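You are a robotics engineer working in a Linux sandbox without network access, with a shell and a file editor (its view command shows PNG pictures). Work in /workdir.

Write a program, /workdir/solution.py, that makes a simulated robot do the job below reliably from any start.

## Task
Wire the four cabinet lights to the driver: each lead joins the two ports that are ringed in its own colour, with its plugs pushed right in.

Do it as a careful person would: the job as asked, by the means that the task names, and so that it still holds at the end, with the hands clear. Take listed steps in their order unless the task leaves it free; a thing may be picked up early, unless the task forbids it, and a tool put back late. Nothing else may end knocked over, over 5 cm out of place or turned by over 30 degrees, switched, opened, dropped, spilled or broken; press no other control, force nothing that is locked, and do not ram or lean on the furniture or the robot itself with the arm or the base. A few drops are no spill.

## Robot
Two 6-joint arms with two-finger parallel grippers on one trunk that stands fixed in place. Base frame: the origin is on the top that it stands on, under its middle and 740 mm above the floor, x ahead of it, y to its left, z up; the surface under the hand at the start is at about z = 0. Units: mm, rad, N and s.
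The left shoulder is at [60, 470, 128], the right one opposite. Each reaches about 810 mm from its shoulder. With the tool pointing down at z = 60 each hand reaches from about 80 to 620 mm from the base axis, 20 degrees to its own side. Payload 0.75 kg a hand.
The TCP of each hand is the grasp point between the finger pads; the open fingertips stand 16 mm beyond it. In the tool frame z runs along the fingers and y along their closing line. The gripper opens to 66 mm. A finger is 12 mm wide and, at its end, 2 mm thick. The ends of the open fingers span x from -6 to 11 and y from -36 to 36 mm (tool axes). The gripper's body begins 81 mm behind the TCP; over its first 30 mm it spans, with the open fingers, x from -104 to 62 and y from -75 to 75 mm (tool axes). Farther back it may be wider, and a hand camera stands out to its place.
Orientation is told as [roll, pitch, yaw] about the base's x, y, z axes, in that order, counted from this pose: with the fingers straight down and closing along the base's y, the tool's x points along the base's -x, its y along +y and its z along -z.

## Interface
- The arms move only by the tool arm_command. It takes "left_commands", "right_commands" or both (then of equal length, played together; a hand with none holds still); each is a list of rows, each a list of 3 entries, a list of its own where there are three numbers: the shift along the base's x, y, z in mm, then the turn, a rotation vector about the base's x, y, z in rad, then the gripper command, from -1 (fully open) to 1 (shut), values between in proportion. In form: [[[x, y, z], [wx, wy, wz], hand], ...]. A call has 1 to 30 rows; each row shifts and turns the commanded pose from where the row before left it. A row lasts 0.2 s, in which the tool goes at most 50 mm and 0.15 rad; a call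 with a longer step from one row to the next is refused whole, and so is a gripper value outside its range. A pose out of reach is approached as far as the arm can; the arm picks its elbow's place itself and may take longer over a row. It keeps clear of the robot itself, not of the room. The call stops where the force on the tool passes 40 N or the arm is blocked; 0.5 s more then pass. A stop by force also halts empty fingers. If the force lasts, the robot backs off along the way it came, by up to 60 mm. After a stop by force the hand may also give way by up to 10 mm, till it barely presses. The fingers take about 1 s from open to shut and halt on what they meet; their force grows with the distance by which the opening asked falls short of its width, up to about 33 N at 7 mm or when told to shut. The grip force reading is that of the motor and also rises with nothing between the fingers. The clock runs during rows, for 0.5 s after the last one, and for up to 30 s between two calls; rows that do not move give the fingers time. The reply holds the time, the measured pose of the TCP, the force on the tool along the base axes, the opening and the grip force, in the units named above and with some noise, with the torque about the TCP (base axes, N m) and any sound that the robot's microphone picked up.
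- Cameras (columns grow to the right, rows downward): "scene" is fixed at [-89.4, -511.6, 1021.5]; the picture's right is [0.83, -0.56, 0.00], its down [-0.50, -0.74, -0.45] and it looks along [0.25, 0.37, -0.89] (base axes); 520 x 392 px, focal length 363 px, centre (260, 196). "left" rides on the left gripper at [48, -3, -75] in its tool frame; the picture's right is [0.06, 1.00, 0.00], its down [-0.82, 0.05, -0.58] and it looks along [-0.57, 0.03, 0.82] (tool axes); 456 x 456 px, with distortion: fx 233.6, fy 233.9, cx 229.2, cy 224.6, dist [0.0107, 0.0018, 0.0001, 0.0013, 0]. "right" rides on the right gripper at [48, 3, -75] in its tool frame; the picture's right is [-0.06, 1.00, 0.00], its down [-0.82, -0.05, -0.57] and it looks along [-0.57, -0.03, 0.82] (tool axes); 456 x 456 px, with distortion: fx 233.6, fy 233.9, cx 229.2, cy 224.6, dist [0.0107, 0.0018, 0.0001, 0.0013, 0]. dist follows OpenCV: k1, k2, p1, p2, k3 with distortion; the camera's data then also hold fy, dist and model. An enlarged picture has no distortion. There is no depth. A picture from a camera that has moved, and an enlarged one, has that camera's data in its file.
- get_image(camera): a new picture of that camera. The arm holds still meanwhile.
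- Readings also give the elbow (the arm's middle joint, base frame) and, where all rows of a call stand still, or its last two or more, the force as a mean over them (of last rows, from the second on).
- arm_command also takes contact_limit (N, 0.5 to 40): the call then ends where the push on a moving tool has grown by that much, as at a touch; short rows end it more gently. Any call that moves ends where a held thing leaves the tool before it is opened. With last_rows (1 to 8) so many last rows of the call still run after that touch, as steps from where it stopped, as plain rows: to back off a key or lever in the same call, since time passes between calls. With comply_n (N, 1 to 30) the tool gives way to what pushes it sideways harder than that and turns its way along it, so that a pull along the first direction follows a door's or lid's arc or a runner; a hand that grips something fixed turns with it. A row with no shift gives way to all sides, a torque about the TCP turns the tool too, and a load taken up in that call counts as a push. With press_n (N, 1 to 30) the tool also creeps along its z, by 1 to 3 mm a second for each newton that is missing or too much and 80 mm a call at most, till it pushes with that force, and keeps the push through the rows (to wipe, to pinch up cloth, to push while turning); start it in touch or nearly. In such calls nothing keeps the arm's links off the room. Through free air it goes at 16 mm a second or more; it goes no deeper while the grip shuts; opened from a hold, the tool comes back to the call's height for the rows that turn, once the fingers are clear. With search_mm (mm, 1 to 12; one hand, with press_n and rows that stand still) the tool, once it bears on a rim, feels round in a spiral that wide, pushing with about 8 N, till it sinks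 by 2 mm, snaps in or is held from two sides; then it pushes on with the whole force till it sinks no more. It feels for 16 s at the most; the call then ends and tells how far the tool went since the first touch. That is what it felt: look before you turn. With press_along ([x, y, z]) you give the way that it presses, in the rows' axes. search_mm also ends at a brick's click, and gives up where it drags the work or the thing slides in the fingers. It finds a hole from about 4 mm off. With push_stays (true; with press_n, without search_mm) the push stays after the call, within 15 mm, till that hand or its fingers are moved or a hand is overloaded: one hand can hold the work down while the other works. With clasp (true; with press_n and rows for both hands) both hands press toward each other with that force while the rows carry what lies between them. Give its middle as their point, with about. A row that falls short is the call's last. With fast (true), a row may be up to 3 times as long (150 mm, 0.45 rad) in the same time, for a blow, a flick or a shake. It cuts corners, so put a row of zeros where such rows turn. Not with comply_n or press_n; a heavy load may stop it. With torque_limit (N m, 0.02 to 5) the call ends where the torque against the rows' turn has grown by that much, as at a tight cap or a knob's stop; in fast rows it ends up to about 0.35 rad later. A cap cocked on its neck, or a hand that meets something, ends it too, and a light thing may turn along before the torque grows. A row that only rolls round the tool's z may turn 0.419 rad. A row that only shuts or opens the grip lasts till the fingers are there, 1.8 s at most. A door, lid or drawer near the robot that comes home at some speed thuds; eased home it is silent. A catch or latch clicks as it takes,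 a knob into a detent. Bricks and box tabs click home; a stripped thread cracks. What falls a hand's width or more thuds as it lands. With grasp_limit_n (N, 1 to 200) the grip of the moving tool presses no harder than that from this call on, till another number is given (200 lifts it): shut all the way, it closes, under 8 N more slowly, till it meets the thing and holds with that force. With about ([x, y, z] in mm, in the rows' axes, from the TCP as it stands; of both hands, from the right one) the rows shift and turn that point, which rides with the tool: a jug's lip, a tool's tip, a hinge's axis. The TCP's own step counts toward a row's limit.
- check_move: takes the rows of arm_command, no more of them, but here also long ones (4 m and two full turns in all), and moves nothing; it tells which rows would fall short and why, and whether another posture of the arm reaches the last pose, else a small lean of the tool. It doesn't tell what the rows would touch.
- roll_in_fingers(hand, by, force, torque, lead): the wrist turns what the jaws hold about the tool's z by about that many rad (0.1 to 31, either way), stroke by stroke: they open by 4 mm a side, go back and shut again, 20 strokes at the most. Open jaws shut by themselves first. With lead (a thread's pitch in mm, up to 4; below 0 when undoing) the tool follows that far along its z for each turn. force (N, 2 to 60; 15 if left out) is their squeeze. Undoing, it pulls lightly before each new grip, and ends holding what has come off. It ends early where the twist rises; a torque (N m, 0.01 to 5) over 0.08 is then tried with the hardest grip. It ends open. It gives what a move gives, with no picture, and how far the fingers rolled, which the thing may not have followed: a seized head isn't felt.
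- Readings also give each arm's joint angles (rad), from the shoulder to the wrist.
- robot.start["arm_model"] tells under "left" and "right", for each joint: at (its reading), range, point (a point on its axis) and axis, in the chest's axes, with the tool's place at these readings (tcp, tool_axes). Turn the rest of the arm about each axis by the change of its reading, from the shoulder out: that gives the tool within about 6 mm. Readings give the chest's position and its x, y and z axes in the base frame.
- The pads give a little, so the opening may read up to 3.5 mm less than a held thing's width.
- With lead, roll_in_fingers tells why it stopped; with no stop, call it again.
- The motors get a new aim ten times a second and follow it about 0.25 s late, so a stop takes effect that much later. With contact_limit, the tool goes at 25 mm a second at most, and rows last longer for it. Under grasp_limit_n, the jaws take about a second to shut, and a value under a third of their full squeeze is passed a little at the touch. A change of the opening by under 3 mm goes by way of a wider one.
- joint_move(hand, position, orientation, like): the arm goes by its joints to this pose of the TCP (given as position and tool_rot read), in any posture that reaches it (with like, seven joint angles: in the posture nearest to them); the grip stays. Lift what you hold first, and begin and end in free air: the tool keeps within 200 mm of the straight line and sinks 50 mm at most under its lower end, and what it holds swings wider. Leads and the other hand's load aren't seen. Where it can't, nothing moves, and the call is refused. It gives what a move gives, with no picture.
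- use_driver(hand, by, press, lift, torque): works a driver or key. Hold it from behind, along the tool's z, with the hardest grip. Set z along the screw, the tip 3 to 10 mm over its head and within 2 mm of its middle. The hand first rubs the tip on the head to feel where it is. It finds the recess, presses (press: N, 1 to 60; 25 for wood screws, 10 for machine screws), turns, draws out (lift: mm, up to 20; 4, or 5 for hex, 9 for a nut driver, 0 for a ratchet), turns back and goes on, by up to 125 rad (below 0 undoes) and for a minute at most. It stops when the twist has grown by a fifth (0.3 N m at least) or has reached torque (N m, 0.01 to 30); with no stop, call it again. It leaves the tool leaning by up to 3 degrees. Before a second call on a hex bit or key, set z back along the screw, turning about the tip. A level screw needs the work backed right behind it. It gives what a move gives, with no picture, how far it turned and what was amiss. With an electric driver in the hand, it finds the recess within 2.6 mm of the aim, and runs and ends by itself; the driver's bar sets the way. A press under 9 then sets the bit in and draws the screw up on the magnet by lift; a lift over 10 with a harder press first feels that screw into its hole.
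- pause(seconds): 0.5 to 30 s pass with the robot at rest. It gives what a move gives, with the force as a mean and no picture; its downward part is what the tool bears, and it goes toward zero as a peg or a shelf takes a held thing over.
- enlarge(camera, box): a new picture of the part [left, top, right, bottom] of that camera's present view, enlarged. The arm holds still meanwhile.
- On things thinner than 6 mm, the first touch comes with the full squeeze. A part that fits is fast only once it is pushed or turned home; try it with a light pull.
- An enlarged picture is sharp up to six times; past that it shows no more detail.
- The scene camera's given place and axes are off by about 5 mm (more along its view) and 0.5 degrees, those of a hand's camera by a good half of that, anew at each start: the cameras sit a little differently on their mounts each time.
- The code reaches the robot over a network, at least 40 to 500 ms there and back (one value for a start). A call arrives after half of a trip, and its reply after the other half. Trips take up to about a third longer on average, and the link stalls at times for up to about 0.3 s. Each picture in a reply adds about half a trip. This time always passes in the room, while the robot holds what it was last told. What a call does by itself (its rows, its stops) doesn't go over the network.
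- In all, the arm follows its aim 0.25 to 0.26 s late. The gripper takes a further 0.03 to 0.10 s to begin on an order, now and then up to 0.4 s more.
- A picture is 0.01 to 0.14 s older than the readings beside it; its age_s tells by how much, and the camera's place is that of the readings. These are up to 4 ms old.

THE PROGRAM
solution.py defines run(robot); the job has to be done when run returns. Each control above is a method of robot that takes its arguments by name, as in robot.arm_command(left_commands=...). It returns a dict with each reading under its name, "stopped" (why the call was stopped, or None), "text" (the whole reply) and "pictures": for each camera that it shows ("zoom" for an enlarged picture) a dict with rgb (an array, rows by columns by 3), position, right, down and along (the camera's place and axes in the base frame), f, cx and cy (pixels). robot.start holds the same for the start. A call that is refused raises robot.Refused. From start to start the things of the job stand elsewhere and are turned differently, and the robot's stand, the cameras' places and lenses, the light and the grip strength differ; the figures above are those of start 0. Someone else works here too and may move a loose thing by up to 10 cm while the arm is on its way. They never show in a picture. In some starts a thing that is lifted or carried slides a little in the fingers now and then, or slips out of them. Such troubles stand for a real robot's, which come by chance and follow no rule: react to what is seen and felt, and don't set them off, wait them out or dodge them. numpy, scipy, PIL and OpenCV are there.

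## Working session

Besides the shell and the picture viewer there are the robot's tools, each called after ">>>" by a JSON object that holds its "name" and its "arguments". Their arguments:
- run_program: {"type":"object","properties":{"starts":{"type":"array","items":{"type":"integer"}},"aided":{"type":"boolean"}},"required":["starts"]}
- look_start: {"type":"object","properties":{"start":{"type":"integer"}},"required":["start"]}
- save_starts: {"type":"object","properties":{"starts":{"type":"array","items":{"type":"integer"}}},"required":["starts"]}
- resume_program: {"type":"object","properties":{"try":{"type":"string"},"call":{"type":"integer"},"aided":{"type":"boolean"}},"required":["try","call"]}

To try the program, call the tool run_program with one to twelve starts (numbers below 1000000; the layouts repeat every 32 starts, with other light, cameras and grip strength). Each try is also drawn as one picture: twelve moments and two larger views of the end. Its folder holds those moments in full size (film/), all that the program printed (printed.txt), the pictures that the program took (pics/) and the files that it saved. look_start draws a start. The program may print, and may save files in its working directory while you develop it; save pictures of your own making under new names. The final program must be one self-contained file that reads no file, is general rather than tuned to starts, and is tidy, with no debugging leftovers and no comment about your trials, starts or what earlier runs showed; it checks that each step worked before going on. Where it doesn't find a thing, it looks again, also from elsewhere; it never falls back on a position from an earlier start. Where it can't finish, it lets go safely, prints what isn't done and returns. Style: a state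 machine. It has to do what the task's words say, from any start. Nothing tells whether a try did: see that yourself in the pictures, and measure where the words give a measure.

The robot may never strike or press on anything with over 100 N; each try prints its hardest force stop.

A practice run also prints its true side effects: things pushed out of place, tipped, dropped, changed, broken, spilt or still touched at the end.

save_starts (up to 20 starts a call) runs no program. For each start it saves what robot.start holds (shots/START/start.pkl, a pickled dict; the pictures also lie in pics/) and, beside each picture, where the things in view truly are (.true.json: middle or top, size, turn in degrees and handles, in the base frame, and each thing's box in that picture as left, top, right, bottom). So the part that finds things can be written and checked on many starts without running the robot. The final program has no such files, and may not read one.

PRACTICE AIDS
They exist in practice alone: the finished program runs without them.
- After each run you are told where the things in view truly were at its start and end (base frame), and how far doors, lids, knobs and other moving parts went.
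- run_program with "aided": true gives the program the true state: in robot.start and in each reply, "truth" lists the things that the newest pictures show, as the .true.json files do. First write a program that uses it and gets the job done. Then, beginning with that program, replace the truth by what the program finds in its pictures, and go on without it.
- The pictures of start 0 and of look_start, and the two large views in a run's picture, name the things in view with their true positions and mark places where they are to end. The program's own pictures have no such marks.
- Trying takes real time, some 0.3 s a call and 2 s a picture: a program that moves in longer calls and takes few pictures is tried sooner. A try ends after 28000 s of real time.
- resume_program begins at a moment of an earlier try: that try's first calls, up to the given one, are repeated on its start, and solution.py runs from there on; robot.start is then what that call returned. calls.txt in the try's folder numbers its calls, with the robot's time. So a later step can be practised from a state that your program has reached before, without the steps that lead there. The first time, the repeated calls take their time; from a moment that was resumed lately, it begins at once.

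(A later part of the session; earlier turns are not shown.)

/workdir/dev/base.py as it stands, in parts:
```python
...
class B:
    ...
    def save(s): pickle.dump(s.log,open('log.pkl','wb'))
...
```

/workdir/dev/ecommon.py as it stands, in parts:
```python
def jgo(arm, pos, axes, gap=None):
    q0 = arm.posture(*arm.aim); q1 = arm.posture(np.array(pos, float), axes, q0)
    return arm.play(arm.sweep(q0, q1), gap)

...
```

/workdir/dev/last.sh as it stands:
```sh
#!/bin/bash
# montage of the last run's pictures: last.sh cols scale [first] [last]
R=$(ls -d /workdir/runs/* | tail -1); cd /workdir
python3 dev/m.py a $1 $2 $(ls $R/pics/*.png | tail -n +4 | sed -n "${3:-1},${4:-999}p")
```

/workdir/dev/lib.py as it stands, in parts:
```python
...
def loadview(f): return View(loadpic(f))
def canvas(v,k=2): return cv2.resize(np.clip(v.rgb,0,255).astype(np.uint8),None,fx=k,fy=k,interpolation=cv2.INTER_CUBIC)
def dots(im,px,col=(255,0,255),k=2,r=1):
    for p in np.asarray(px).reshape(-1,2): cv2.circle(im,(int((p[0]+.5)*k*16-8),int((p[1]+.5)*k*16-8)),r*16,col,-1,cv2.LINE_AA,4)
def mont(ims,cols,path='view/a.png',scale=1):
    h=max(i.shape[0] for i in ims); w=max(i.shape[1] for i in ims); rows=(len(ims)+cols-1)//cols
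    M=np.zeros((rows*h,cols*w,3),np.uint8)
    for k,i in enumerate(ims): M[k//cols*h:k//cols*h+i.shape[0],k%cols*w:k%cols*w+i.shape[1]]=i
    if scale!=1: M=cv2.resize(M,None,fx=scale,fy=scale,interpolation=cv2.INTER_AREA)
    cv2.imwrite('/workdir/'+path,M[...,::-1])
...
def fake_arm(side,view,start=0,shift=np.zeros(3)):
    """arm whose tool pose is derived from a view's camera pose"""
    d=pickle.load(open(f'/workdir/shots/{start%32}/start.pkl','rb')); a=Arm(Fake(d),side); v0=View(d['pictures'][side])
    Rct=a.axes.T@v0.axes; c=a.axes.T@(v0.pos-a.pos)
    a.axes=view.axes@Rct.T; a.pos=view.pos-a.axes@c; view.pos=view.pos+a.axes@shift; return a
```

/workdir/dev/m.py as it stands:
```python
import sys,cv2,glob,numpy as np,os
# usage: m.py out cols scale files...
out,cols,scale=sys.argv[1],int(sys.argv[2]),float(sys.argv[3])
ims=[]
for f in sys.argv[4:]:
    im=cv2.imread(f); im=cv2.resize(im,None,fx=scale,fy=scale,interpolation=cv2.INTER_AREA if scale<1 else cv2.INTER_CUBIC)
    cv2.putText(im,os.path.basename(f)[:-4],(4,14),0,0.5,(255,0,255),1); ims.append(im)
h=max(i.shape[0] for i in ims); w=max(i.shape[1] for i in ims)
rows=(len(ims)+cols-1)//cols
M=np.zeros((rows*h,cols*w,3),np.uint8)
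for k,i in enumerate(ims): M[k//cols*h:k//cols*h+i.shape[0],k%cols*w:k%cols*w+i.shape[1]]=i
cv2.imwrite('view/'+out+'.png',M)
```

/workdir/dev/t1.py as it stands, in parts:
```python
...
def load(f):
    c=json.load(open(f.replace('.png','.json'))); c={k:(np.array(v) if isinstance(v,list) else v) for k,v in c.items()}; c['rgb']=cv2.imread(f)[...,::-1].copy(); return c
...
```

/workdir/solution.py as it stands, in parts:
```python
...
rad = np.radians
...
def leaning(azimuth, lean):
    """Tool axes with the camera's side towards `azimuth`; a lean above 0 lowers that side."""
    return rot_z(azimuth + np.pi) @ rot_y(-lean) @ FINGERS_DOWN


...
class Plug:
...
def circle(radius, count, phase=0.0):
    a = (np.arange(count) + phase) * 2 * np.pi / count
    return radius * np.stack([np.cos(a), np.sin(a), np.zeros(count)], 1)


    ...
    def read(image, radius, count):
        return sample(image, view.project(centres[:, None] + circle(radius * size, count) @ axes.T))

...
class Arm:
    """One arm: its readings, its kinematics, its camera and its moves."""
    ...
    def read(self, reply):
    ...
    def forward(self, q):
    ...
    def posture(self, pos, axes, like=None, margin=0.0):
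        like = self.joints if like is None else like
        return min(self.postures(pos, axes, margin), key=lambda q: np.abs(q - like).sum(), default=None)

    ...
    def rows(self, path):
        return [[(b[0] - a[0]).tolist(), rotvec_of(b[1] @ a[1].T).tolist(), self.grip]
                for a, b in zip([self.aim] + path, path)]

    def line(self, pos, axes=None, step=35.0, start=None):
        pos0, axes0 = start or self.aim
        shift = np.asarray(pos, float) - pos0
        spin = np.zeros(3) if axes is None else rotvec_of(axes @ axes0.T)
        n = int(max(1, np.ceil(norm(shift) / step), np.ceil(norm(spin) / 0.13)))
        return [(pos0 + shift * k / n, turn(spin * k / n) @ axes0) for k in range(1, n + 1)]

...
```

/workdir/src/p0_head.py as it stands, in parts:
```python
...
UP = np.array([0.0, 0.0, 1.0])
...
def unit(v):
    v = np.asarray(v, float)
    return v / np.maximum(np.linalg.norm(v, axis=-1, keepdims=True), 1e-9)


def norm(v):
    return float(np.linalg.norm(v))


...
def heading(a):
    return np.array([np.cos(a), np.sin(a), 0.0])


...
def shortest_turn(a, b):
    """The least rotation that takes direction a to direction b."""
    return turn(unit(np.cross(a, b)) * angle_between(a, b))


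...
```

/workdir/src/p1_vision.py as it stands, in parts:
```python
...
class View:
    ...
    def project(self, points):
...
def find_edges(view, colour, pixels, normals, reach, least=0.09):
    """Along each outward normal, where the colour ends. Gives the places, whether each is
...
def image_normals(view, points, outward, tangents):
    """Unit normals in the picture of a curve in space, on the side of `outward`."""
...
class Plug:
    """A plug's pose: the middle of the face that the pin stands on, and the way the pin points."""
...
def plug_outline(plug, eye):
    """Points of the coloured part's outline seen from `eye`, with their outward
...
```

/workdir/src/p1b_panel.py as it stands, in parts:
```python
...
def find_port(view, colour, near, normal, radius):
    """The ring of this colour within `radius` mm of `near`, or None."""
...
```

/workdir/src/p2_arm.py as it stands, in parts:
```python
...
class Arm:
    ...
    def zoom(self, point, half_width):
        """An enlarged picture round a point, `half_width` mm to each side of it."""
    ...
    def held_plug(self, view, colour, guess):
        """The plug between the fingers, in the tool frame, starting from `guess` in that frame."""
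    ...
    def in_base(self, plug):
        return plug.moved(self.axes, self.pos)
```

```bash
cd /workdir && sed -n '15,$p' $(ls -d runs/* | tail -1)/printed.txt | cut -c1-420; bash dev/last.sh 4 0.7 8
```

```text
   l t30 p [308.5 188.6 129.1] lag [-2.22  2.02  0.72] F [-2.5  1.2  1. ] gap 11.5 33.3 dq [-10  -1  -2 -13  26  25]   
   l t31 p [309.6 186.9  95.4] lag [0.33 1.08 4.99] F [1.5 0.7 4.5] gap 11.5 33.2 dq [-11  -7 -10 -25  24  30]   
  held [ 8.52 -0.02 20.9 ] [ 0.79 -0.01  0.62] 0.82 port [322.78 190.46  41.62] [-0.03  0.02  1.  ] 1.00 OFF [-13.02 -15.88  -0.05] h 25.00 tilt 4.9
TRIAL [0, 0, 0] 12
   l t33 p [316.8 199.   83.5] lag [-3.26 -2.45  4.09] F [ 1.3 -1.   4.3] gap 11.5 32.3 dq [  2  -5  -8 -22  22  27]   
  held [10.01 -0.51 18.62] [ 0.83 -0.01  0.56] 0.95 port [322.67 192.02  40.72] [-0.03  0.02  1.  ] 0.87 OFF [-4.42 -1.86 -0.1 ] h 14.27 tilt 3.4
   l t35 p [322.8 203.4  70.5] lag [-1.66 -1.35  3.82] F [ 0.1 -1.6  3.5] gap 11.5 33.0 dq [ -1  -6  -9 -28  16  35]   
  held [ 9.79 -0.57 18.59] [ 0.81 -0.01  0.58] 0.98 port [323.36 193.04  39.39] [-0.03  0.02  1.  ] 0.81 OFF [ 0.96 -0.14  0.03] h 3.20 tilt 1.1
   l t44 p [322.3 199.   55.6] lag [ -2.16  -5.75 -11.08] F [0.5 0.5 0.1] gap 11.5 32.9 dq [  1  65  -9  39  46 -75] {'press_n': 12, 'search_mm': 4, 'press_along': [0.029410343794190975, -0.01639856781495666, -0.9994328985237209]} stopped in row 5 (left hand): it sank and bears again, or is held from two sides; the commanded pose is now the measured one ['the left tool went since the first touch: [-1.7, -3.3, -9.1]',
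  held [14.62 -0.33 12.91] [ 0.91 -0.01  0.41] 0.86 port [323.23 192.95  38.12] [-0.03  0.01  1.  ] 0.43 OFF [-0.34  4.31 -0.07] h -11.10 tilt 8.5
      truth red barrel plug [316.0, 185.0, 46.0] tilt 1 yaw -93.0 [24.0, 68.0]
      truth red barrel plug [358.0, 372.0, 7.0] tilt 90 yaw 5.0 [-1.0, 15.0]
   l t46 p [322.  199.2  55.8] lag [-0.15  0.13 -4.8 ] F [  5.7  -5.3 -10.4] gap 11.5 32.5 dq [  1  14   1  10  -3 -10]   
   l t48 p [319.9 200.2  56.1] lag [-2.11  1.05 -9.49] F [  7.1  -4.1 -15. ] gap 11.5 33.0 dq [ 2 23  4  2 -7 -9]   
   l t49 p [318.4 201.2  58.3] lag [ -3.46   1.98 -12.29] F [  7.5  -3.3 -15.9] gap 11.5 33.4 dq [  2  27   6  -4 -10  -8]   
   l t51 p [317.4 201.5  65.4] lag [ -4.32   2.21 -10.19] F [ 0.4  2.3 -8.3] gap 11.5 33.2 dq [ 2 18 10 -7 -8 -7]   ['heard: pop']
   l t52 p [319.5 200.1  74.2] lag [-2.07  0.73 -6.39] F [-0.6 -0.4 -6.5] gap 11.5 33.0 dq [ 3 13  5  1 -6 -5]   
   l t54 p [320.2 199.9  79.8] lag [-1.22  0.46 -5.78] F [ 0.9 -0.4 -6.6] gap 11.5 32.9 dq [ 2 13  4  3 -5 -5]   
   l t55 p [319.6 200.2  85.2] lag [-1.68  0.69 -5.38] F [ 1.3  0.4 -6.8] gap 11.5 33.0 dq [ 2 10  7  7 -5 -8]   
  held [ 9.42 -0.17 18.75] [ 0.84 -0.    0.55] 0.89 port [318.59 195.77  40.42] [-0.03 -0.    1.  ] 0.76 OFF [ 3.06 -6.39  0.08] h 17.22 tilt 1.0
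TRIAL [2.5, 0, 0] 15
   l t57 p [320.  202.2  85.4] lag [-0.78 -3.25 -2.06] F [ 5.5 -4.5 -5.1] gap 11.5 33.1 dq [10 12 -7 -1  0  2]   
  held [ 9.96  0.44 18.72] [ 0.81 -0.    0.58] 1.00 port [318.52 195.91  40.39] [-0.03  0.01  1.  ] 0.76 OFF [ 4.15 -4.48  0.19] h 16.82 tilt 1.5
   l t59 p [320.7 207.5  75.1] lag [ 1.15 -1.48  2.37] F [-0.6  0.   1.5] gap 11.5 33.1 dq [ 6 -6 -6 -5 -7  8]   
  held [ 9.78 -0.22 18.55] [ 0.82 -0.01  0.58] 0.98 port [318.11 196.29  39.94] [-0.03  0.02  1.  ] 0.89 OFF [4.73 1.34 0.11] h 7.01 tilt 0.9
   l t78 p [323.  207.7  64.2] lag [ 3.45 -1.28 -8.53] F [ 8.9  0.4 11.1] gap 11.5 32.7 dq [   1   39   29  141    4 -156] {'press_n': 15, 'search_mm': 4, 'press_along': [0.028240475642962205, -0.01776979432500017, -0.9994431999594107]}  ['the left tool went since the first touch: [0.8, 0.5, -0.8]']
  held [ 9.55 -0.37 18.74] [ 0.85 -0.01  0.53] 1.00 port [318.07 197.2   38.36] [-0.03  0.01  1.  ] 0.69 OFF [7.67 0.04 0.22] h -1.91 tilt 2.2
      truth red barrel plug [318.0, 194.0, 55.0] tilt 3 yaw -90.0 [33.0, 78.0]
      truth red barrel plug [358.0, 371.0, 7.0] tilt 90 yaw 4.0 [-1.0, 14.0]
   l t80 p [319.9 208.2  64.3] lag [-2.96  0.44 -4.9 ] F [10.2 -2.3  3.7] gap 11.5 32.5 dq [  6   6  12  17  -9 -10]   
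   l t82 p [316.3 209.2  64.7] lag [-6.41  1.38 -9.5 ] F [ 7.5 -1.9  1. ] gap 11.5 33.2 dq [  6  14  18   9  -7 -13]   
   l t83 p [311.9 209.8  64.7] lag [-10.67   1.92 -14.49] F [ 7.5 -0.9 -2.7] gap 11.5 32.8 dq [ 11  20  24  -1 -11 -10]   
   l t85 p [307.4 209.8  65.7] lag [-15.02   1.86 -18.49] F [ 4.6  0.  -6.1] gap 11.5 32.9 dq [ 16  25  28 -15 -10   1]   
   l t87 p [306.1 210.5  69.9] lag [-16.18   2.51 -19.29] F [ 2.   1.1 -7.2] gap 11.5 33.1 dq [ 17  22  33 -19 -12   6]   
   l t89 p [305.1 211.   74.9] lag [-17.03   2.95 -19.29] F [ 0.4  0.6 -7.6] gap 11.5 32.7 dq [ 16  19  36 -22 -10   9]   
   l t90 p [304.5 210.7  78.5] lag [-17.49   2.59 -20.68] F [ 0.   1.  -7.7] gap 11.5 33.5 dq [ 18  22  38 -17 -12   3]   
  held [ 9.53  0.02 18.35] [0.85 0.   0.53] 1.00 port [317.7  196.56  40.3 ] [-0.03  0.01  1.  ] 0.87 OFF [-11.2    5.02  -0.45] h 10.87 tilt 4.2
TRIAL [0, 2.5, 0] 15
   l t92 p [313.4 208.5  86.2] lag [-19.57   0.84 -15.82] F [-5.3  1.   2.9] gap 11.5 33.0 dq [ 24   1  39 -29 -17  10]   
  held [ 9.36 -0.51 18.62] [ 0.85 -0.01  0.52] 0.81 port [318.67 196.54  40.05] [-0.03  0.01  1.  ] 0.76 OFF [-3.26  0.38 -0.11] h 19.24 tilt 0.2
   l t94 p [319.9 208.5  73. ] lag [-16.8   -1.12 -11.87] F [ 0.8 -2.6  4.1] gap 11.5 32.8 dq [ 26   0  28 -27 -18  16]   
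  held [10.47 -0.32 18.71] [0.85 0.   0.52] 0.98 port [318.64 197.02  38.99] [-0.03  0.02  1.  ] 0.87 OFF [3.35 0.36 0.1 ] h 6.00 tilt 0.9
   l t113 p [320.7 209.1  62.7] lag [-16.    -0.52 -22.17] F [10.  -0.3  8.9] gap 11.5 33.2 dq [  31   37   78  141  -12 -150] {'press_n': 15, 'search_mm': 4, 'press_along': [0.03013328658627676, -0.016222436186438604, -0.9994142372428394]}  ['the left tool went since the first touch: [-0.2, 0.7, -0.6]']
  held [ 9.94 -0.21 18.12] [0.87 0.   0.5 ] 0.85 port [318.32 198.02  37.36] [-0.03  0.01  1.  ] 0.74 OFF [ 5.68 -0.29  0.17] h -1.53 tilt 2.9
      truth red barrel plug [315.0, 195.0, 55.0] tilt 3 yaw -90.0 [33.0, 78.0]
      truth red barrel plug [358.0, 369.0, 7.0] tilt 90 yaw 2.0 [0.0, 13.0]
   l t115 p [316.6 209.5  62.9] lag [-3.96  0.35 -4.8 ] F [ 2.9 -0.9  4.9] gap 11.5 33.0 dq [ -2  14   1 -17  10  -1]   
   l t117 p [312.8 210.1  63.6] lag [-7.61  0.9  -9.1 ] F [ 6.9 -1.4 -0.9] gap 11.5 33.6 dq [  1  18   4 -33   4   5]   
   l t119 p [309.2 209.9  63.7] lag [-11.07   0.65 -13.99] F [ 6.2 -1.4 -4.2] gap 11.5 33.5 dq [  6  29   8 -39   4   1]   
   l t121 p [305.9 209.9  66.5] lag [-14.22   0.6  -16.19] F [ 5.6 -0.7 -5.7] gap 11.5 33.5 dq [ 11  28  12 -48   0  10]   
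   l t122 p [305.2 209.9  70. ] lag [-14.78   0.55 -17.69] F [ 4.1 -0.1 -7.1] gap 11.5 33.1 dq [ 12  32  15 -43   2   4]   
   l t124 p [302.8 210.3  73.4] lag [-17.03   0.9  -19.29] F [-1.  -0.5 -6.6] gap 11.5 32.9 dq [ 13  32  18 -51   3   9]   
   l t126 p [303.2 210.2  79.6] lag [-16.49   0.75 -18.08] F [ 0.6  0.5 -6.9] gap 11.5 33.6 dq [ 13  28  18 -52   3  15]   
  held [ 9.77 -0.37 18.65] [ 0.86 -0.01  0.52] 0.89 port [318.02 197.14  39.67] [-0.03  0.01  1.  ] 0.83 OFF [-12.94   1.74  -0.46] h 13.02 tilt 0.5
TRIAL [0, -2.5, 0] 20
   l t128 p [315.2 205.3  83.1] lag [-17.23   0.01 -15.98] F [-5.8  0.9  0.7] gap 11.5 33.3 dq [ 15  19  21 -46   4   8]   
  held [ 9.36 -0.46 18.4 ] [0.86 0.01 0.51] 0.89 port [318.49 197.01  39.72] [-0.03  0.01  1.  ] 0.81 OFF [-0.95 -3.22  0.01] h 16.59 tilt 1.3
   l t130 p [316.  204.2  70.3] lag [-18.43  -1.68 -14.2 ] F [-5.3  1.3  3.5] gap 11.5 33.5 dq [ 22  15  17 -53  -2  17]   
  held [ 9.58 -0.05 18.39] [ 0.86 -0.01  0.51] 0.87 port [318.4  196.71  38.96] [-0.03  0.02  1.  ] 0.78 OFF [-0.76 -3.69  0.04] h 4.29 tilt 0.8
   l t134 p [317.8 202.9  53.9] lag [-16.63  -2.98 -30.6 ] F [-0.1  1.4  0.7] gap 11.5 33.3 dq [  14   93   20   18   33 -109] {'press_n': 20, 'search_mm': 4, 'press_along': [0.0315284398305735, -0.0163821971012054, -0.9993685912114645]} stopped in row 5 (left hand): it sank and bears again, or is held from two sides; the commanded pose is now the measured one ['the left tool went since the first touch: [0.1, -0.2, -
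  held [12.7  -0.53 13.71] [ 0.91 -0.01  0.41] 0.90 port [318.22 196.79  37.77] [-0.03  0.02  1.  ] 0.43 OFF [-0.    1.17 -0.02] h -11.06 tilt 5.6
      truth red barrel plug [311.0, 189.0, 46.0] tilt 1 yaw -94.0 [24.0, 68.0]
      truth red barrel plug [358.0, 368.0, 7.0] tilt 90 yaw 2.0 [0.0, 14.0]
   l t136 p [317.7 202.9  54.1] lag [ 0.07 -0.08 -4.8 ] F [  3.4  -5.2 -11.4] gap 11.5 32.8 dq [ 1 16 -2  3 -2 -2]   
   l t138 p [315.8 203.9  54.4] lag [-1.66  0.85 -9.49] F [  5.8  -2.6 -14.4] gap 11.5 32.4 dq [  3  23  -1  -5 -10   0]   
   l t139 p [314.1 204.8  58.5] lag [ -3.2    1.67 -10.39] F [  7.   -3.1 -17.1] gap 11.5 32.7 dq [  2  22   2 -13 -11   2]   
   l t141 p [315.5 203.9  69.1] lag [-1.63  0.69 -4.79] F [ 0.8 -0.1 -7.2] gap 11.5 33.3 dq [ 2  8  2 -5 -7  2]   ['heard: pop']
   l t143 p [315.9 203.7  74.1] lag [-1.06  0.42 -4.78] F [ 0.1  0.6 -6.8] gap 11.5 33.1 dq [ 2 10  1 -3 -7  5]   
   l t145 p [314.9 204.   78.7] lag [-1.89  0.64 -5.18] F [-1.3 -1.4 -6.4] gap 11.5 33.1 dq [ 2 10  2 -6 -4  4]   
   l t146 p [315.  203.8  84. ] lag [-1.63  0.36 -4.88] F [ 0.6 -0.7 -6.1] gap 11.5 33.2 dq [ 3  9  5  2 -7 -2]   
  held [ 9.51 -0.26 18.35] [ 0.86 -0.    0.5 ] 0.85 port [315.17 199.01  39.7 ] [-0.03  0.01  1.  ] 0.74 OFF [ 1.69 -6.9   0.15] h 17.39 tilt 0.1
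```

```bash
cd /workdir && cat > dev/e4.py <<'E'

def run(robot):
    arm = Arm(robot, 'left'); other = Arm(robot, 'right')
    jgo(other, [350, -300, 200], leaning(np.pi, 0))
    log = []
    for pos, az, lean in (([320, 150, 120], 95, 52), ([360, 400, 100], -90, -38)):
        jgo(arm, pos, leaning(rad(az), rad(lean)))
        r = robot.joint_move(hand='left', position=arm.pos.tolist(), orientation=arm.reply['left_tool_rot'], like=arm.reply['left_joint angles'])
        print(r['text']); arm.aim = (arm.pos, arm.axes); arm.read(r)
        q0 = arm.posture(*arm.aim)
        for k in range(60):
            ph = k / np.array([20, 28, 24, 30, 22, 26])
            c = q0 + 0.022 * (2 / np.pi) * np.arcsin(np.sin(2 * np.pi * ph))
            goal = arm.forward(c)
            r = robot.arm_command(left_commands=arm.rows([goal])); arm.read(r); arm.aim = goal
            log.append(np.r_[c, arm.posture(arm.pos, arm.axes), arm.joints, r['clock']])
    np.save('fric.npy', log)
E
cat src/p*.py dev/ecommon.py dev/e4.py > solution.py
cat > dev/t10.py <<'E'
import numpy as np,cv2,glob,sys
Rs=sorted(glob.glob('/workdir/runs/*'))[-int(sys.argv[1]):]
im=np.full((230*2*len(Rs),230*6,3),255,np.uint8)
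for n,R in enumerate(Rs):
  L=np.load(glob.glob(R+'/**/fric.npy',recursive=True)[0]); print(np.diff(L[:5,-1]))
  for p in range(2):
    D=L[60*p:60*p+60]
    for j in range(6):
        c=(D[:,j]-D[0,j])*1000; q=(D[:,6+j]-D[0,j])*1000
        ox,oy=230*j+115,230*(2*n+p)+115
        cv2.line(im,(ox-100,oy+100),(ox+100,oy-100),(200,200,200)); cv2.rectangle(im,(ox-40,oy-40),(ox+40,oy+40),(220,220,220))
        pts=np.c_[ox+4*c,oy-4*q].astype(np.int32); cv2.polylines(im,[pts],False,(255,0,0),1,cv2.LINE_AA)
        for t in pts: cv2.circle(im,tuple(map(int,t)),2,(0,0,255),-1)
        print(R[-10:],p,j,'lag range',np.round(np.percentile(c-q,[8,92]),1))
cv2.imwrite('/workdir/view/a.png',im)
E
```

```text
(no output)
```

>>> {"name": "run_program", "arguments": {"starts": [0,7]}}

```text
start 0: the program ran to its end; ended at 134 s after 125 calls; force stops 0; side effects: none; picture: runs/013_start0/film.png
truly, at the start (base frame, mm): red light lead middle [321.0, 550.0, 3.0]; red barrel plug middle [315.0, 446.0, 7.0], turned -53.0 degrees; red barrel plug middle [356.0, 454.0, 7.0], turned -165.0 degrees; yellow light lead middle [242.0, 593.0, 3.0]; yellow barrel plug middle [217.0, 475.0, 6.0], turned -10.0 degrees; yellow barrel plug middle [278.0, 514.0, 6.0], turned 179.0 degrees; green light lead middle [437.0, -457.0, 3.0]; green barrel plug middle [416.0, -356.0, 7.0], turned -170.0 degrees; green barrel plug middle [458.0, -356.0, 7.0], turned -27.0 degrees; blue light lead middle [285.0, -461.0, 3.0]; blue barrel plug middle [239.0, -369.0, 7.0], turned -29.0 degrees; blue barrel plug middle [279.0, -358.0, 7.0], turned 3.0 degrees; cabinet light panel middle [251.0, 49.0, 21.0], turned -108.0 degrees
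truly, at the end (base frame, mm): red light lead middle [321.0, 550.0, 3.0]; red barrel plug middle [315.0, 446.0, 7.0], turned -53.0 degrees; red barrel plug middle [356.0, 454.0, 7.0], turned -165.0 degrees; yellow light lead middle [242.0, 593.0, 3.0]; yellow barrel plug middle [217.0, 475.0, 6.0], turned -10.0 degrees; yellow barrel plug middle [278.0, 514.0, 6.0], turned 179.0 degrees; green light lead middle [437.0, -457.0, 3.0]; green barrel plug middle [416.0, -356.0, 7.0], turned -170.0 degrees; green barrel plug middle [458.0, -356.0, 7.0], turned -27.0 degrees; blue light lead middle [285.0, -461.0, 3.0]; blue barrel plug middle [279.0, -358.0, 7.0], turned 3.0 degrees; cabinet light panel middle [251.0, 49.0, 21.0], turned -108.0 degrees; folded green work t-shirt middle [191.0, 818.0, 29.0], turned -89.0 degrees
   r t2 p [ 351.7 -300.1  204.5] lag [ 1.7 -0.1  4.5] F [7.5 5.1 2.8] gap 66.1 0.0 dq [ -9   3 -18  10  15  -6]   
   l t7 p [317.3 149.  118.4] lag [-2.7 -1.  -1.6] F [ 6.4 -5.2 -1.9] gap 66.1 0.0 dq [ -5  13 -12 -19  34  20]   
clock: 8.3
left_position: [316.4, 150.2, 115.5]
left_tool_rot: [-0.045, -0.897, -1.47]
left_force: [-1.2, 0.1, 1.4]
left_ft_torque: [0.02, -0.13, 0.08]
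left_finger_gap: 66.1
left_grasp_force: 0.1
left_joint angles: [0.579, 0.016, 0.0, 2.229, 1.262, 0.728, -1.845]
left_elbow: [113.9, 434.9, 427.2]
right_position: [350.4, -300.9, 203.1]
right_tool_rot: [0.009, 0.007, -0.002]
right_force: [6.6, 4.2, 2.3]
right_ft_torque: [-0.11, 0.05, -0.1]
right_finger_gap: 66.1
right_grasp_force: 0.0
right_joint angles: [0.52, -0.072, 0.0, 1.738, 0.01, 1.478, 0.52]
right_elbow: [93.1, -451.1, 431.6]
chest position: [-0.1, -0.1, 128.0]
chest axes: [[1.0, 0.0, 0.0], [0.0, 1.0, 0.0], [0.0, 0.0, 1.0]]
   l t73 p [355.1 398.9  91.5] lag [-4.9 -1.1 -8.5] F [ 0.9 -1.9 -6. ] gap 66.1 0.0 dq [  1  21  12   0   1 -13]   
clock: 74.3
left_position: [354.3, 399.5, 90.4]
left_tool_rot: [0.04, 0.665, 1.586]
left_force: [1.5, -0.5, 3.3]
left_ft_torque: [-0.12, 0.08, 0.01]
left_finger_gap: 66.1
left_grasp_force: 0.1
left_joint angles: [-0.175, 0.017, 0.0, 2.196, 0.703, 1.203, 1.044]
left_elbow: [124.0, 481.1, 427.1]
right_position: [349.8, -302.2, 204.2]
right_tool_rot: [0.012, 0.003, -0.002]
right_force: [0.2, 0.9, -0.3]
right_ft_torque: [0.02, 0.01, -0.02]
right_finger_gap: 66.1
right_grasp_force: 0.1
right_joint angles: [0.517, -0.079, 0.0, 1.742, 0.012, 1.477, 0.517]
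right_elbow: [91.0, -451.9, 431.9]
chest position: [-0.1, -0.1, 128.0]
chest axes: [[1.0, 0.0, 0.0], [0.0, 1.0, 0.0], [0.0, 0.0, 1.0]]

start 7: the program ran to its end; ended at 118 s after 125 calls; force stops 0; side effects: none; picture: runs/013_start7/film.png
truly, at the start (base frame, mm): red light lead middle [506.0, 511.0, 3.0]; red barrel plug middle [439.0, 433.0, 7.0], turned -153.0 degrees; red barrel plug middle [475.0, 413.0, 7.0], turned 162.0 degrees; yellow light lead middle [341.0, 494.0, 3.0]; yellow barrel plug middle [317.0, 394.0, 7.0], turned -12.0 degrees; yellow barrel plug middle [359.0, 393.0, 7.0], turned -169.0 degrees; green light lead middle [444.0, -511.0, 3.0]; green barrel plug middle [423.0, -411.0, 7.0], turned -170.0 degrees; green barrel plug middle [465.0, -410.0, 7.0], turned -27.0 degrees; blue light lead middle [311.0, -540.0, 3.0]; blue barrel plug middle [291.0, -439.0, 7.0], turned -45.0 degrees; blue barrel plug middle [333.0, -439.0, 7.0], turned -13.0 degrees; cabinet light panel middle [334.0, 26.0, 21.0], turned -92.0 degrees
truly, at the end (base frame, mm): red light lead middle [506.0, 511.0, 3.0]; red barrel plug middle [439.0, 433.0, 7.0], turned -153.0 degrees; yellow light lead middle [341.0, 494.0, 3.0]; yellow barrel plug middle [317.0, 394.0, 7.0], turned -12.0 degrees; yellow barrel plug middle [359.0, 393.0, 7.0], turned -169.0 degrees; green light lead middle [444.0, -511.0, 3.0]; green barrel plug middle [423.0, -411.0, 7.0], turned -170.0 degrees; green barrel plug middle [465.0, -410.0, 7.0], turned -27.0 degrees; blue light lead middle [311.0, -540.0, 3.0]; blue barrel plug middle [291.0, -439.0, 7.0], turned -45.0 degrees; blue barrel plug middle [333.0, -439.0, 7.0], turned -13.0 degrees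; cabinet light panel middle [334.0, 26.0, 21.0], turned -92.0 degrees; folded green work t-shirt middle [242.0, 768.0, 29.0], turned -89.0 degrees
   r t1 p [ 352.9 -297.8  201. ] lag [2.9 2.2 1. ] F [8.2 5.8 3.4] gap 66.0 0.0 dq [  1  13 -18   1   7  -1]   
   l t5 p [478.5 136.1 200.6] lag [158.5 -13.9  80.6] F [ 5.9 -7.6 -2.6] gap 66.0 0.0 dq [ 100   93 -309  863  735 -392]   ["left hand out of reach, approached as far as the arm can: row 15 (row 15: the arm can't take that pose from this posture; short by 13.0 mm and 0.087 rad)"]
clock: 6.2
left_position: [478.2, 136.9, 196.8]
left_tool_rot: [0.218, -1.079, -0.895]
left_force: [-0.7, -0.8, 1.1]
left_ft_torque: [-0.09, 0.04, -0.02]
left_finger_gap: 66.0
left_grasp_force: 0.1
left_joint angles: [0.684, 0.096, 0.0, 1.93, -0.911, 0.04, 0.81]
left_elbow: [128.0, 413.9, 421.0]
right_position: [352.4, -298.3, 200.3]
right_tool_rot: [0.0, 0.004, 0.002]
right_force: [6.7, 4.8, 2.7]
right_ft_torque: [-0.1, -0.01, -0.11]
right_finger_gap: 66.0
right_grasp_force: 0.0
right_joint angles: [0.531, -0.061, 0.0, 1.735, 0.002, 1.471, 0.527]
right_elbow: [96.1, -449.1, 431.1]
chest position: [0.1, -0.2, 128.0]
chest axes: [[1.0, 0.0, 0.0], [0.0, 1.0, 0.0], [0.0, 0.0, 1.0]]
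   l t65 p [358.6 400.9  92.6] lag [-1.4  0.9 -7.4] F [ 8.6  0.2 -2.4] gap 66.0 0.0 dq [  0  17   7  -5 -10 -12]   
clock: 65.5
left_position: [358.2, 401.3, 92.0]
left_tool_rot: [0.012, 0.656, 1.572]
left_force: [0.6, 0.1, 4.0]
left_ft_torque: [-0.13, 0.06, -0.02]
left_finger_gap: 66.0
left_grasp_force: 0.0
left_joint angles: [-0.175, 0.012, 0.0, 2.19, 0.702, 1.189, 1.038]
left_elbow: [121.9, 481.0, 427.0]
right_position: [350.9, -299.8, 200.7]
right_tool_rot: [0.002, 0.002, 0.004]
right_force: [0.9, 0.0, 0.7]
right_ft_torque: [-0.04, 0.03, -0.02]
right_finger_gap: 66.0
right_grasp_force: 0.0
right_joint angles: [0.529, -0.07, 0.0, 1.744, 0.003, 1.47, 0.524]
right_elbow: [92.9, -450.9, 431.1]
chest position: [0.1, -0.2, 128.0]
chest axes: [[1.0, 0.0, 0.0], [0.0, 1.0, 0.0], [0.0, 0.0, 1.0]]
```

```bash
cd /workdir && python3 dev/t10.py 2; head -30 $(ls -d runs/* | tail -1)/printed.txt | cut -c1-200
```

```text
[0.9 1.  1.  1. ]
013_start0 0 0 lag range [-7.5  7.3]
013_start0 0 1 lag range [-25.  -3.]
013_start0 0 2 lag range [-16.3   1. ]
013_start0 0 3 lag range [-0.9  8.6]
013_start0 0 4 lag range [-3.7  6.1]
013_start0 0 5 lag range [-4.8  7. ]
013_start0 1 0 lag range [-8.2  7. ]
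013_start0 1 1 lag range [-21.2  -3. ]
013_start0 1 2 lag range [-16.7   0.5]
013_start0 1 3 lag range [-0.7  6.9]
013_start0 1 4 lag range [-2.5  7.2]
013_start0 1 5 lag range [-5.4  7.5]
[0.9 0.9 0.8 0.9]
013_start7 0 0 lag range [-3.6  9. ]
013_start7 0 1 lag range [-28.5  -2. ]
013_start7 0 2 lag range [-26.   -5.6]
013_start7 0 3 lag range [-131.2   25.3]
013_start7 0 4 lag range [-4.1  7.8]
013_start7 0 5 lag range [-25.2 133.8]
013_start7 1 0 lag range [-6.6  7.6]
013_start7 1 1 lag range [-21.9  -1.1]
013_start7 1 2 lag range [-15.8   0.7]
013_start7 1 3 lag range [-0.6  7.9]
013_start7 1 4 lag range [-3.5  6.2]
013_start7 1 5 lag range [-7.2  8.6]
   r t1 p [ 352.9 -297.8  201. ] lag [2.9 2.2 1. ] F [8.2 5.8 3.4] gap 66.0 0.0 dq [  1  13 -18   1   7  -1]   
   l t5 p [478.5 136.1 200.6] lag [158.5 -13.9  80.6] F [ 5.9 -7.6 -2.6] gap 66.0 0.0 dq [ 100   93 -309  863  735 -392]   ["left hand out of reach, approached as far as the arm can: row 15 (row 15: t
clock: 6.2
left_position: [478.2, 136.9, 196.8]
left_tool_rot: [0.218, -1.079, -0.895]
left_force: [-0.7, -0.8, 1.1]
left_ft_torque: [-0.09, 0.04, -0.02]
left_finger_gap: 66.0
left_grasp_force: 0.1
left_joint angles: [0.684, 0.096, 0.0, 1.93, -0.911, 0.04, 0.81]
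left_elbow: [128.0, 413.9, 421.0]
right_position: [352.4, -298.3, 200.3]
right_tool_rot: [0.0, 0.004, 0.002]
right_force: [6.7, 4.8, 2.7]
right_ft_torque: [-0.1, -0.01, -0.11]
right_finger_gap: 66.0
right_grasp_force: 0.0
right_joint angles: [0.531, -0.061, 0.0, 1.735, 0.002, 1.471, 0.527]
right_elbow: [96.1, -449.1, 431.1]
chest position: [0.1, -0.2, 128.0]
chest axes: [[1.0, 0.0, 0.0], [0.0, 1.0, 0.0], [0.0, 0.0, 1.0]]
   l t65 p [358.6 400.9  92.6] lag [-1.4  0.9 -7.4] F [ 8.6  0.2 -2.4] gap 66.0 0.0 dq [  0  17   7  -5 -10 -12]   
clock: 65.5
left_position: [358.2, 401.3, 92.0]
left_tool_rot: [0.012, 0.656, 1.572]
left_force: [0.6, 0.1, 4.0]
left_ft_torque: [-0.13, 0.06, -0.02]
left_finger_gap: 66.0
left_grasp_force: 0.0
left_joint angles: [-0.175, 0.012, 0.0, 2.19, 0.702, 1.189, 1.038]
```

View /workdir/view/a.png

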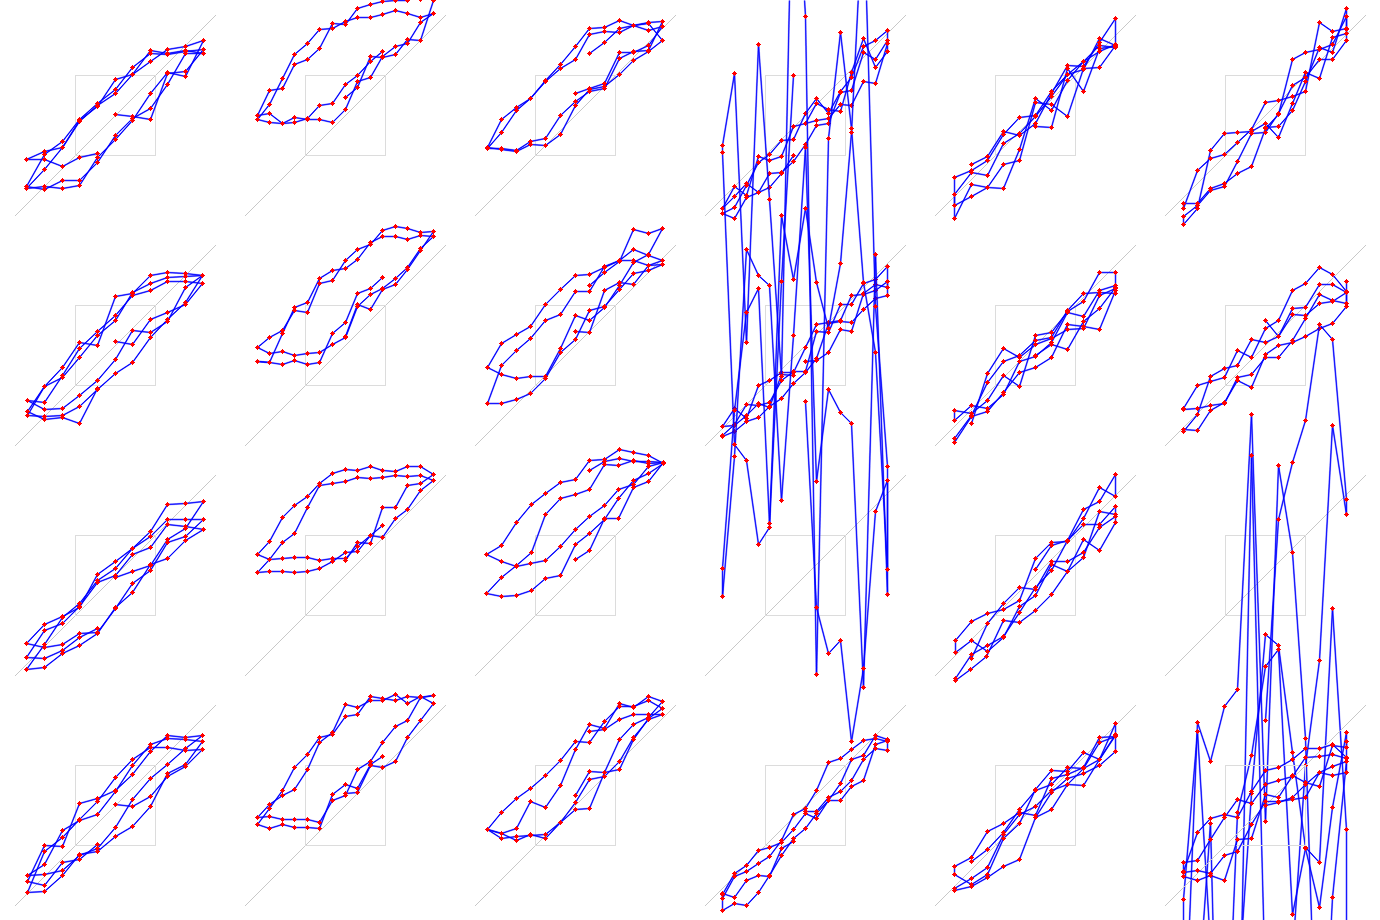

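```bash
cd /workdir && cat > dev/t11.py <<'E'
exec(open('/workdir/dev/lib.py').read())
ims=[]
R='runs/011_start0/pics/'
for f,near in (('023',[213.56,95.18,48.27]),('025',[213.58,95.75,47.08]),('028',[213.8,96.7,46.1]),('040',[213.8,96.9,45.8])):
    v=loadview(R+f+'_zoom.png'); n=unit([-0.02,0.01,1])
    p=find_port(v,'red',np.array(near),n,8)
    u=heading(rad(-108)); 
    b=find_port(v,'blue',p.centre+50*u,p.normal,14); g=find_port(v,'green',p.centre+100*u,p.normal,18)
    print(f,p.centre,p.normal,'dist',norm(p.centre-v.pos), b and (b.centre-p.centre,norm(b.centre-p.centre)), g and (g.centre-p.centre,norm(g.centre-p.centre)))
    # outer / inner radius residuals
    ax=shortest_turn(UP,p.normal); sp=circle(1,72)
    for r,w in ((12.5,1),(6,-1)):
        px,nr=image_normals(v,p.centre+r*sp@ax.T,w*sp@ax.T,np.cross(UP,sp)@ax.T); e,good,_=find_edges(v,'red',px,nr,4)
        rays=v.rays(e); P=v.pos+rays*(((p.centre-v.pos)@p.normal)/(rays@p.normal))[:,None]
        print('   r',r,np.linalg.norm(P-p.centre,axis=1)[::6])
    c=v.project(p.centre); im=canvas(v,4); dots(im,v.project(p.centre+circle(12.5,36)@ax.T),k=4); dots(im,v.project(p.centre+circle(6,36)@ax.T),k=4)
    x,y=(c*4).astype(int); ims.append(im[max(y-200,0):y+300,max(x-340,0):x+340])
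mont(ims,2)
E
python3 dev/t11.py
```

```text
023 [211.69  95.82  47.2 ] [-0.02  0.01  1.  ] dist 113.01345113248556 (array([-13.84, -46.81,  -0.54]), 48.81650770332069) (array([-27.88, -95.26,  -1.56]), 99.26822094039585)
   r 12.5 [12.46 12.44 12.55 12.53 12.53 12.56 12.42 12.47 12.45 12.42 12.38 12.48]
   r 6 [6.14 5.99 5.82 5.72 5.74 5.9  6.04 6.12 6.16 6.18 6.19 6.22]
025 [211.78  96.45  45.92] [-0.02  0.01  1.  ] dist 109.83869234613647 (array([-13.83, -46.57,  -0.54]), 48.58759694300106) (array([-27.73, -93.41,  -1.13]), 97.44361687431747)
   r 12.5 [12.52 12.48 12.6  12.51 12.48 12.56 12.43 12.54 12.55 12.44 12.47 12.58]
   r 6 [6.02 5.85 5.63 5.47 5.51 5.71 5.96 6.01 5.83 5.73 5.79 5.99]
028 [212.02  97.34  44.92] [-0.02  0.01  1.  ] dist 106.17512574969786 (array([-13.79, -46.23,  -0.58]), 48.24481787856517) (array([-27.87, -94.85,  -1.74]), 98.87722606056107)
   r 12.5 [12.49 12.5  12.56 12.46 12.49 12.57 12.47 12.58 12.59 12.05 12.45 12.6 ]
   r 6 [6.01 5.76 5.5  5.31 5.32 5.66 5.93 5.85 5.73 5.77 5.73 6.  ]
040 [211.95  97.58  44.62] [-0.02  0.01  1.  ] dist 102.63015334466223 (array([-13.84, -47.08,  -0.91]), 49.07880878092511) (array([-28.11, -96.41,  -2.09]), 100.45164389845434)
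   r 12.5 [12.42 12.44 12.53 12.43 12.5  12.57 12.48 12.59 12.54 12.37 10.5  12.6 ]
   r 6 [5.97 5.82 7.89 5.14 5.22 5.64 5.93 5.77 5.5  5.6  7.6  7.42]
```

View /workdir/view/a.png

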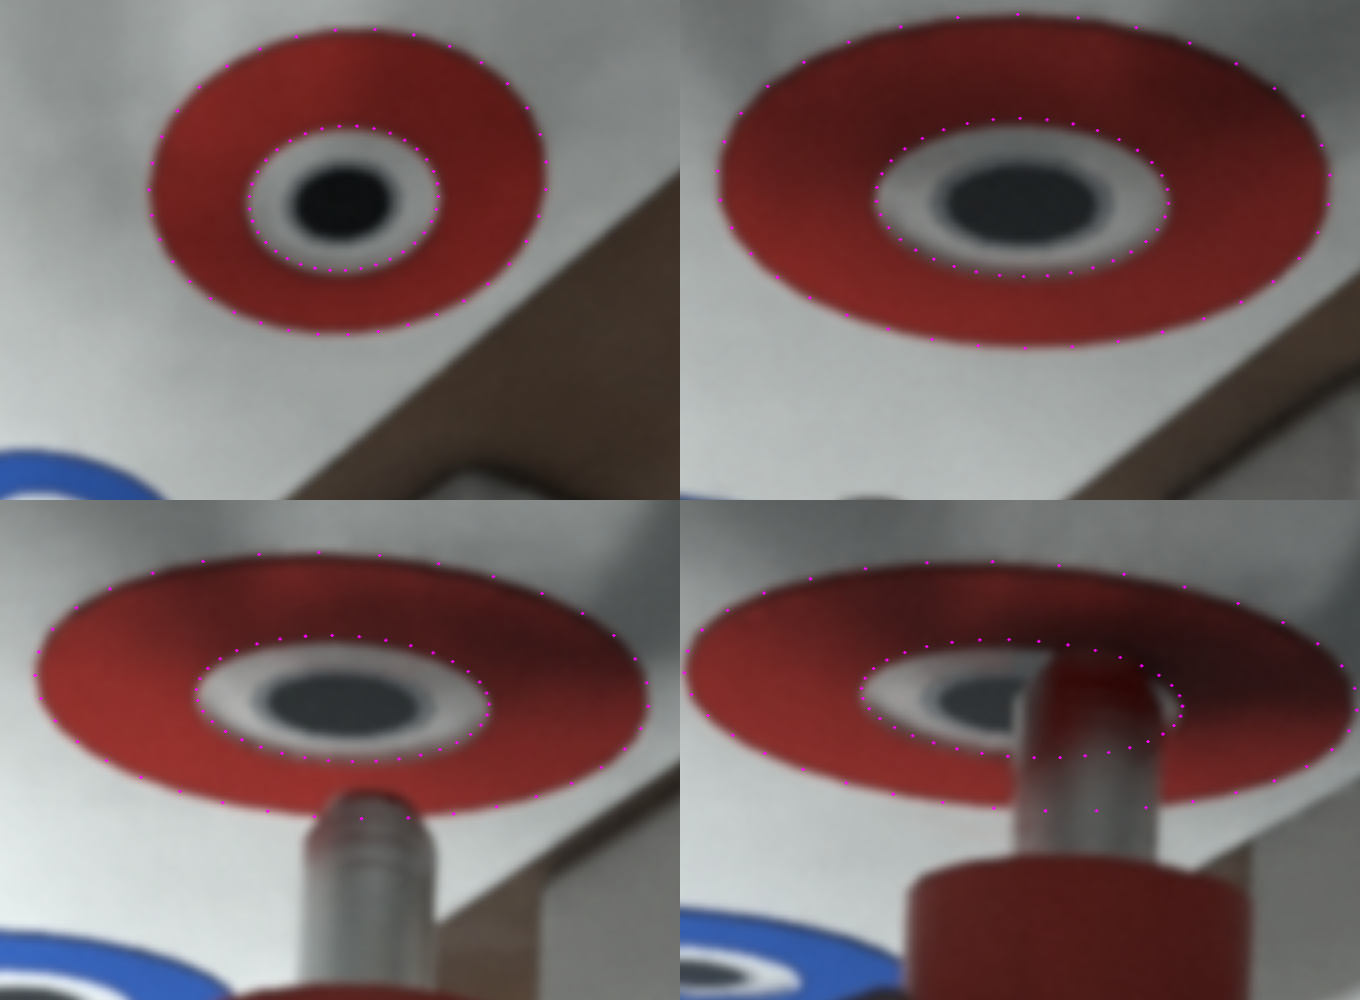

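```bash
cd /workdir && ls runs/012_start0/pics | grep png | tr '\n' ' '; cat > dev/t12.py <<'E'
exec(open('/workdir/dev/lib.py').read())
R='runs/012_start0/pics/'
fs=sorted(glob.glob(R+'*zoom.png'))[4:]
ims=[]
for f in fs:
    v=loadview(f); a=fake_arm('left',v,0,np.array([-1.55,2.44,-0.06]))
    g=Plug([9.6,-0.3,18.6],[0.83,0,0.56]); w=a.in_base(g)
    p=find_port(v,'red',np.array([320,195,39.]),unit([-0.03,0.015,1]),10)
    h=a.held_plug(v,'red',g); wh=a.in_base(h)
    print(f[-12:],'port',p.centre,'held',h.face,h.axis,'face-port (fixed held)',w.face-p.centre,'(fit)',wh.face-p.centre)
    if (w.face-p.centre)[2]<9:
        im=canvas(v,2); ax=shortest_turn(UP,p.normal); dots(im,v.project(p.centre+circle(12.5,36)@ax.T)); dots(im,v.project(plug_outline(w,v.pos)[0]),(0,255,0)); dots(im,v.project(w.tip),(0,255,255)); ims.append(im[:700,100:800])
mont(ims,2)
E
python3 dev/t12.py
```

```text
000_left.png 000_right.png 000_scene.png 004_left.png 007_left.png 008_zoom.png 010_zoom.png 012_zoom.png 019_zoom.png 023_zoom.png 025_zoom.png 028_zoom.png 031_zoom.png 041_zoom.png 043_zoom.png 045_zoom.png 048_zoom.png 058_zoom.png 060_zoom.png 063_zoom.png 066_zoom.png 075_zoom.png 078_zoom.png 080_zoom.png 082_zoom.png 092_zoom.png 023_zoom.png port [323.23 190.3   41.58] held [ 9.21 -0.48 20.07] [ 0.8  -0.01  0.6 ] face-port (fixed held) [-13.13 -13.28  35.02] (fit) [-13.22 -14.71  34.46]
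025_zoom.png port [323.12 191.87  40.73] held [10.24 -0.6  18.33] [ 0.83 -0.01  0.56] face-port (fixed held) [-4.67 -2.74 23.94] (fit) [-5.   -2.17 23.58]
028_zoom.png port [323.81 192.89  39.41] held [10.07 -0.56 18.36] [ 0.82 -0.01  0.58] face-port (fixed held) [ 0.84 -0.17 12.99] (fit) [ 0.55  0.26 12.72]
031_zoom.png port [323.67 192.79  38.14] held [14.89 -0.62 12.16] [ 0.91 -0.01  0.41] face-port (fixed held) [ 0.64 -5.3  -0.67] (fit) [-0.21  2.93 -1.75]
041_zoom.png port [319.04 195.61  40.43] held [10.1  -0.51 18.5 ] [ 0.83 -0.01  0.56] face-port (fixed held) [ 2.46 -6.66 27.21] (fit) [ 2.23 -6.32 26.83]
043_zoom.png port [318.96 195.75  40.4 ] held [ 9.95 -0.48 18.52] [ 0.81 -0.    0.58] face-port (fixed held) [ 3.53 -4.07 26.75] (fit) [ 3.34 -3.82 26.49]
045_zoom.png port [318.55 196.15  39.96] held [10.1  -0.51 18.24] [ 0.82 -0.    0.57] face-port (fixed held) [ 4.37  1.1  16.84] (fit) [ 4.12  1.66 16.63]
048_zoom.png port [318.52 197.07  38.39] held [ 9.9  -0.45 18.26] [ 0.85 -0.    0.53] face-port (fixed held) [ 7.35 -0.51  7.88] (fit) [ 7.15 -0.09  7.8 ]
058_zoom.png port [318.14 196.41  40.3 ] held [ 9.93 -0.46 18.2 ] [ 0.85 -0.    0.53] face-port (fixed held) [-11.61   4.11  19.97] (fit) [-11.81   4.61  19.93]
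060_zoom.png port [319.12 196.39  40.07] held [ 9.99 -0.5  18.17] [ 0.85 -0.01  0.52] face-port (fixed held) [-3.95  0.15 28.74] (fit) [-4.19  0.7  28.62]
063_zoom.png port [319.08 196.87  39.01] held [10.03 -0.5  18.06] [ 0.85 -0.01  0.52] face-port (fixed held) [ 2.94 -0.02 15.7 ] (fit) [ 2.69  0.64 15.59]
066_zoom.png port [318.77 197.9   37.41] held [10.07 -0.47 17.81] [0.86 0.   0.5 ] face-port (fixed held) [ 5.29 -0.97  8.17] (fit) [ 5.   -0.08  8.11]
075_zoom.png port [318.46 196.99  39.69] held [ 9.8  -0.49 18.11] [ 0.85 -0.    0.52] face-port (fixed held) [-13.38   1.47  21.99] (fit) [-13.62   1.97  22.06]
078_zoom.png port [318.94 196.85  39.74] held [ 9.79 -0.37 18.17] [0.85 0.01 0.52] face-port (fixed held) [-1.86 -3.47 26.05] (fit) [-1.96 -3.01 26.1 ]
080_zoom.png port [318.84 196.55  38.98] held [ 9.9  -0.47 18.04] [0.86 0.   0.51] face-port (fixed held) [-0.82 -4.18 13.8 ] (fit) [-1.04 -3.57 13.82]
082_zoom.png port [318.66 196.63  37.8 ] held [13.22 -0.51 13.26] [ 0.91 -0.01  0.41] face-port (fixed held) [ 0.75 -6.23 -0.99] (fit) [ 0.14  0.16 -1.6 ]
092_zoom.png port [315.61 198.85  39.73] held [ 9.76 -0.44 18.05] [0.86 0.   0.51] face-port (fixed held) [ 1.06 -7.25 26.92] (fit) [ 0.88 -6.69 27.04]
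```

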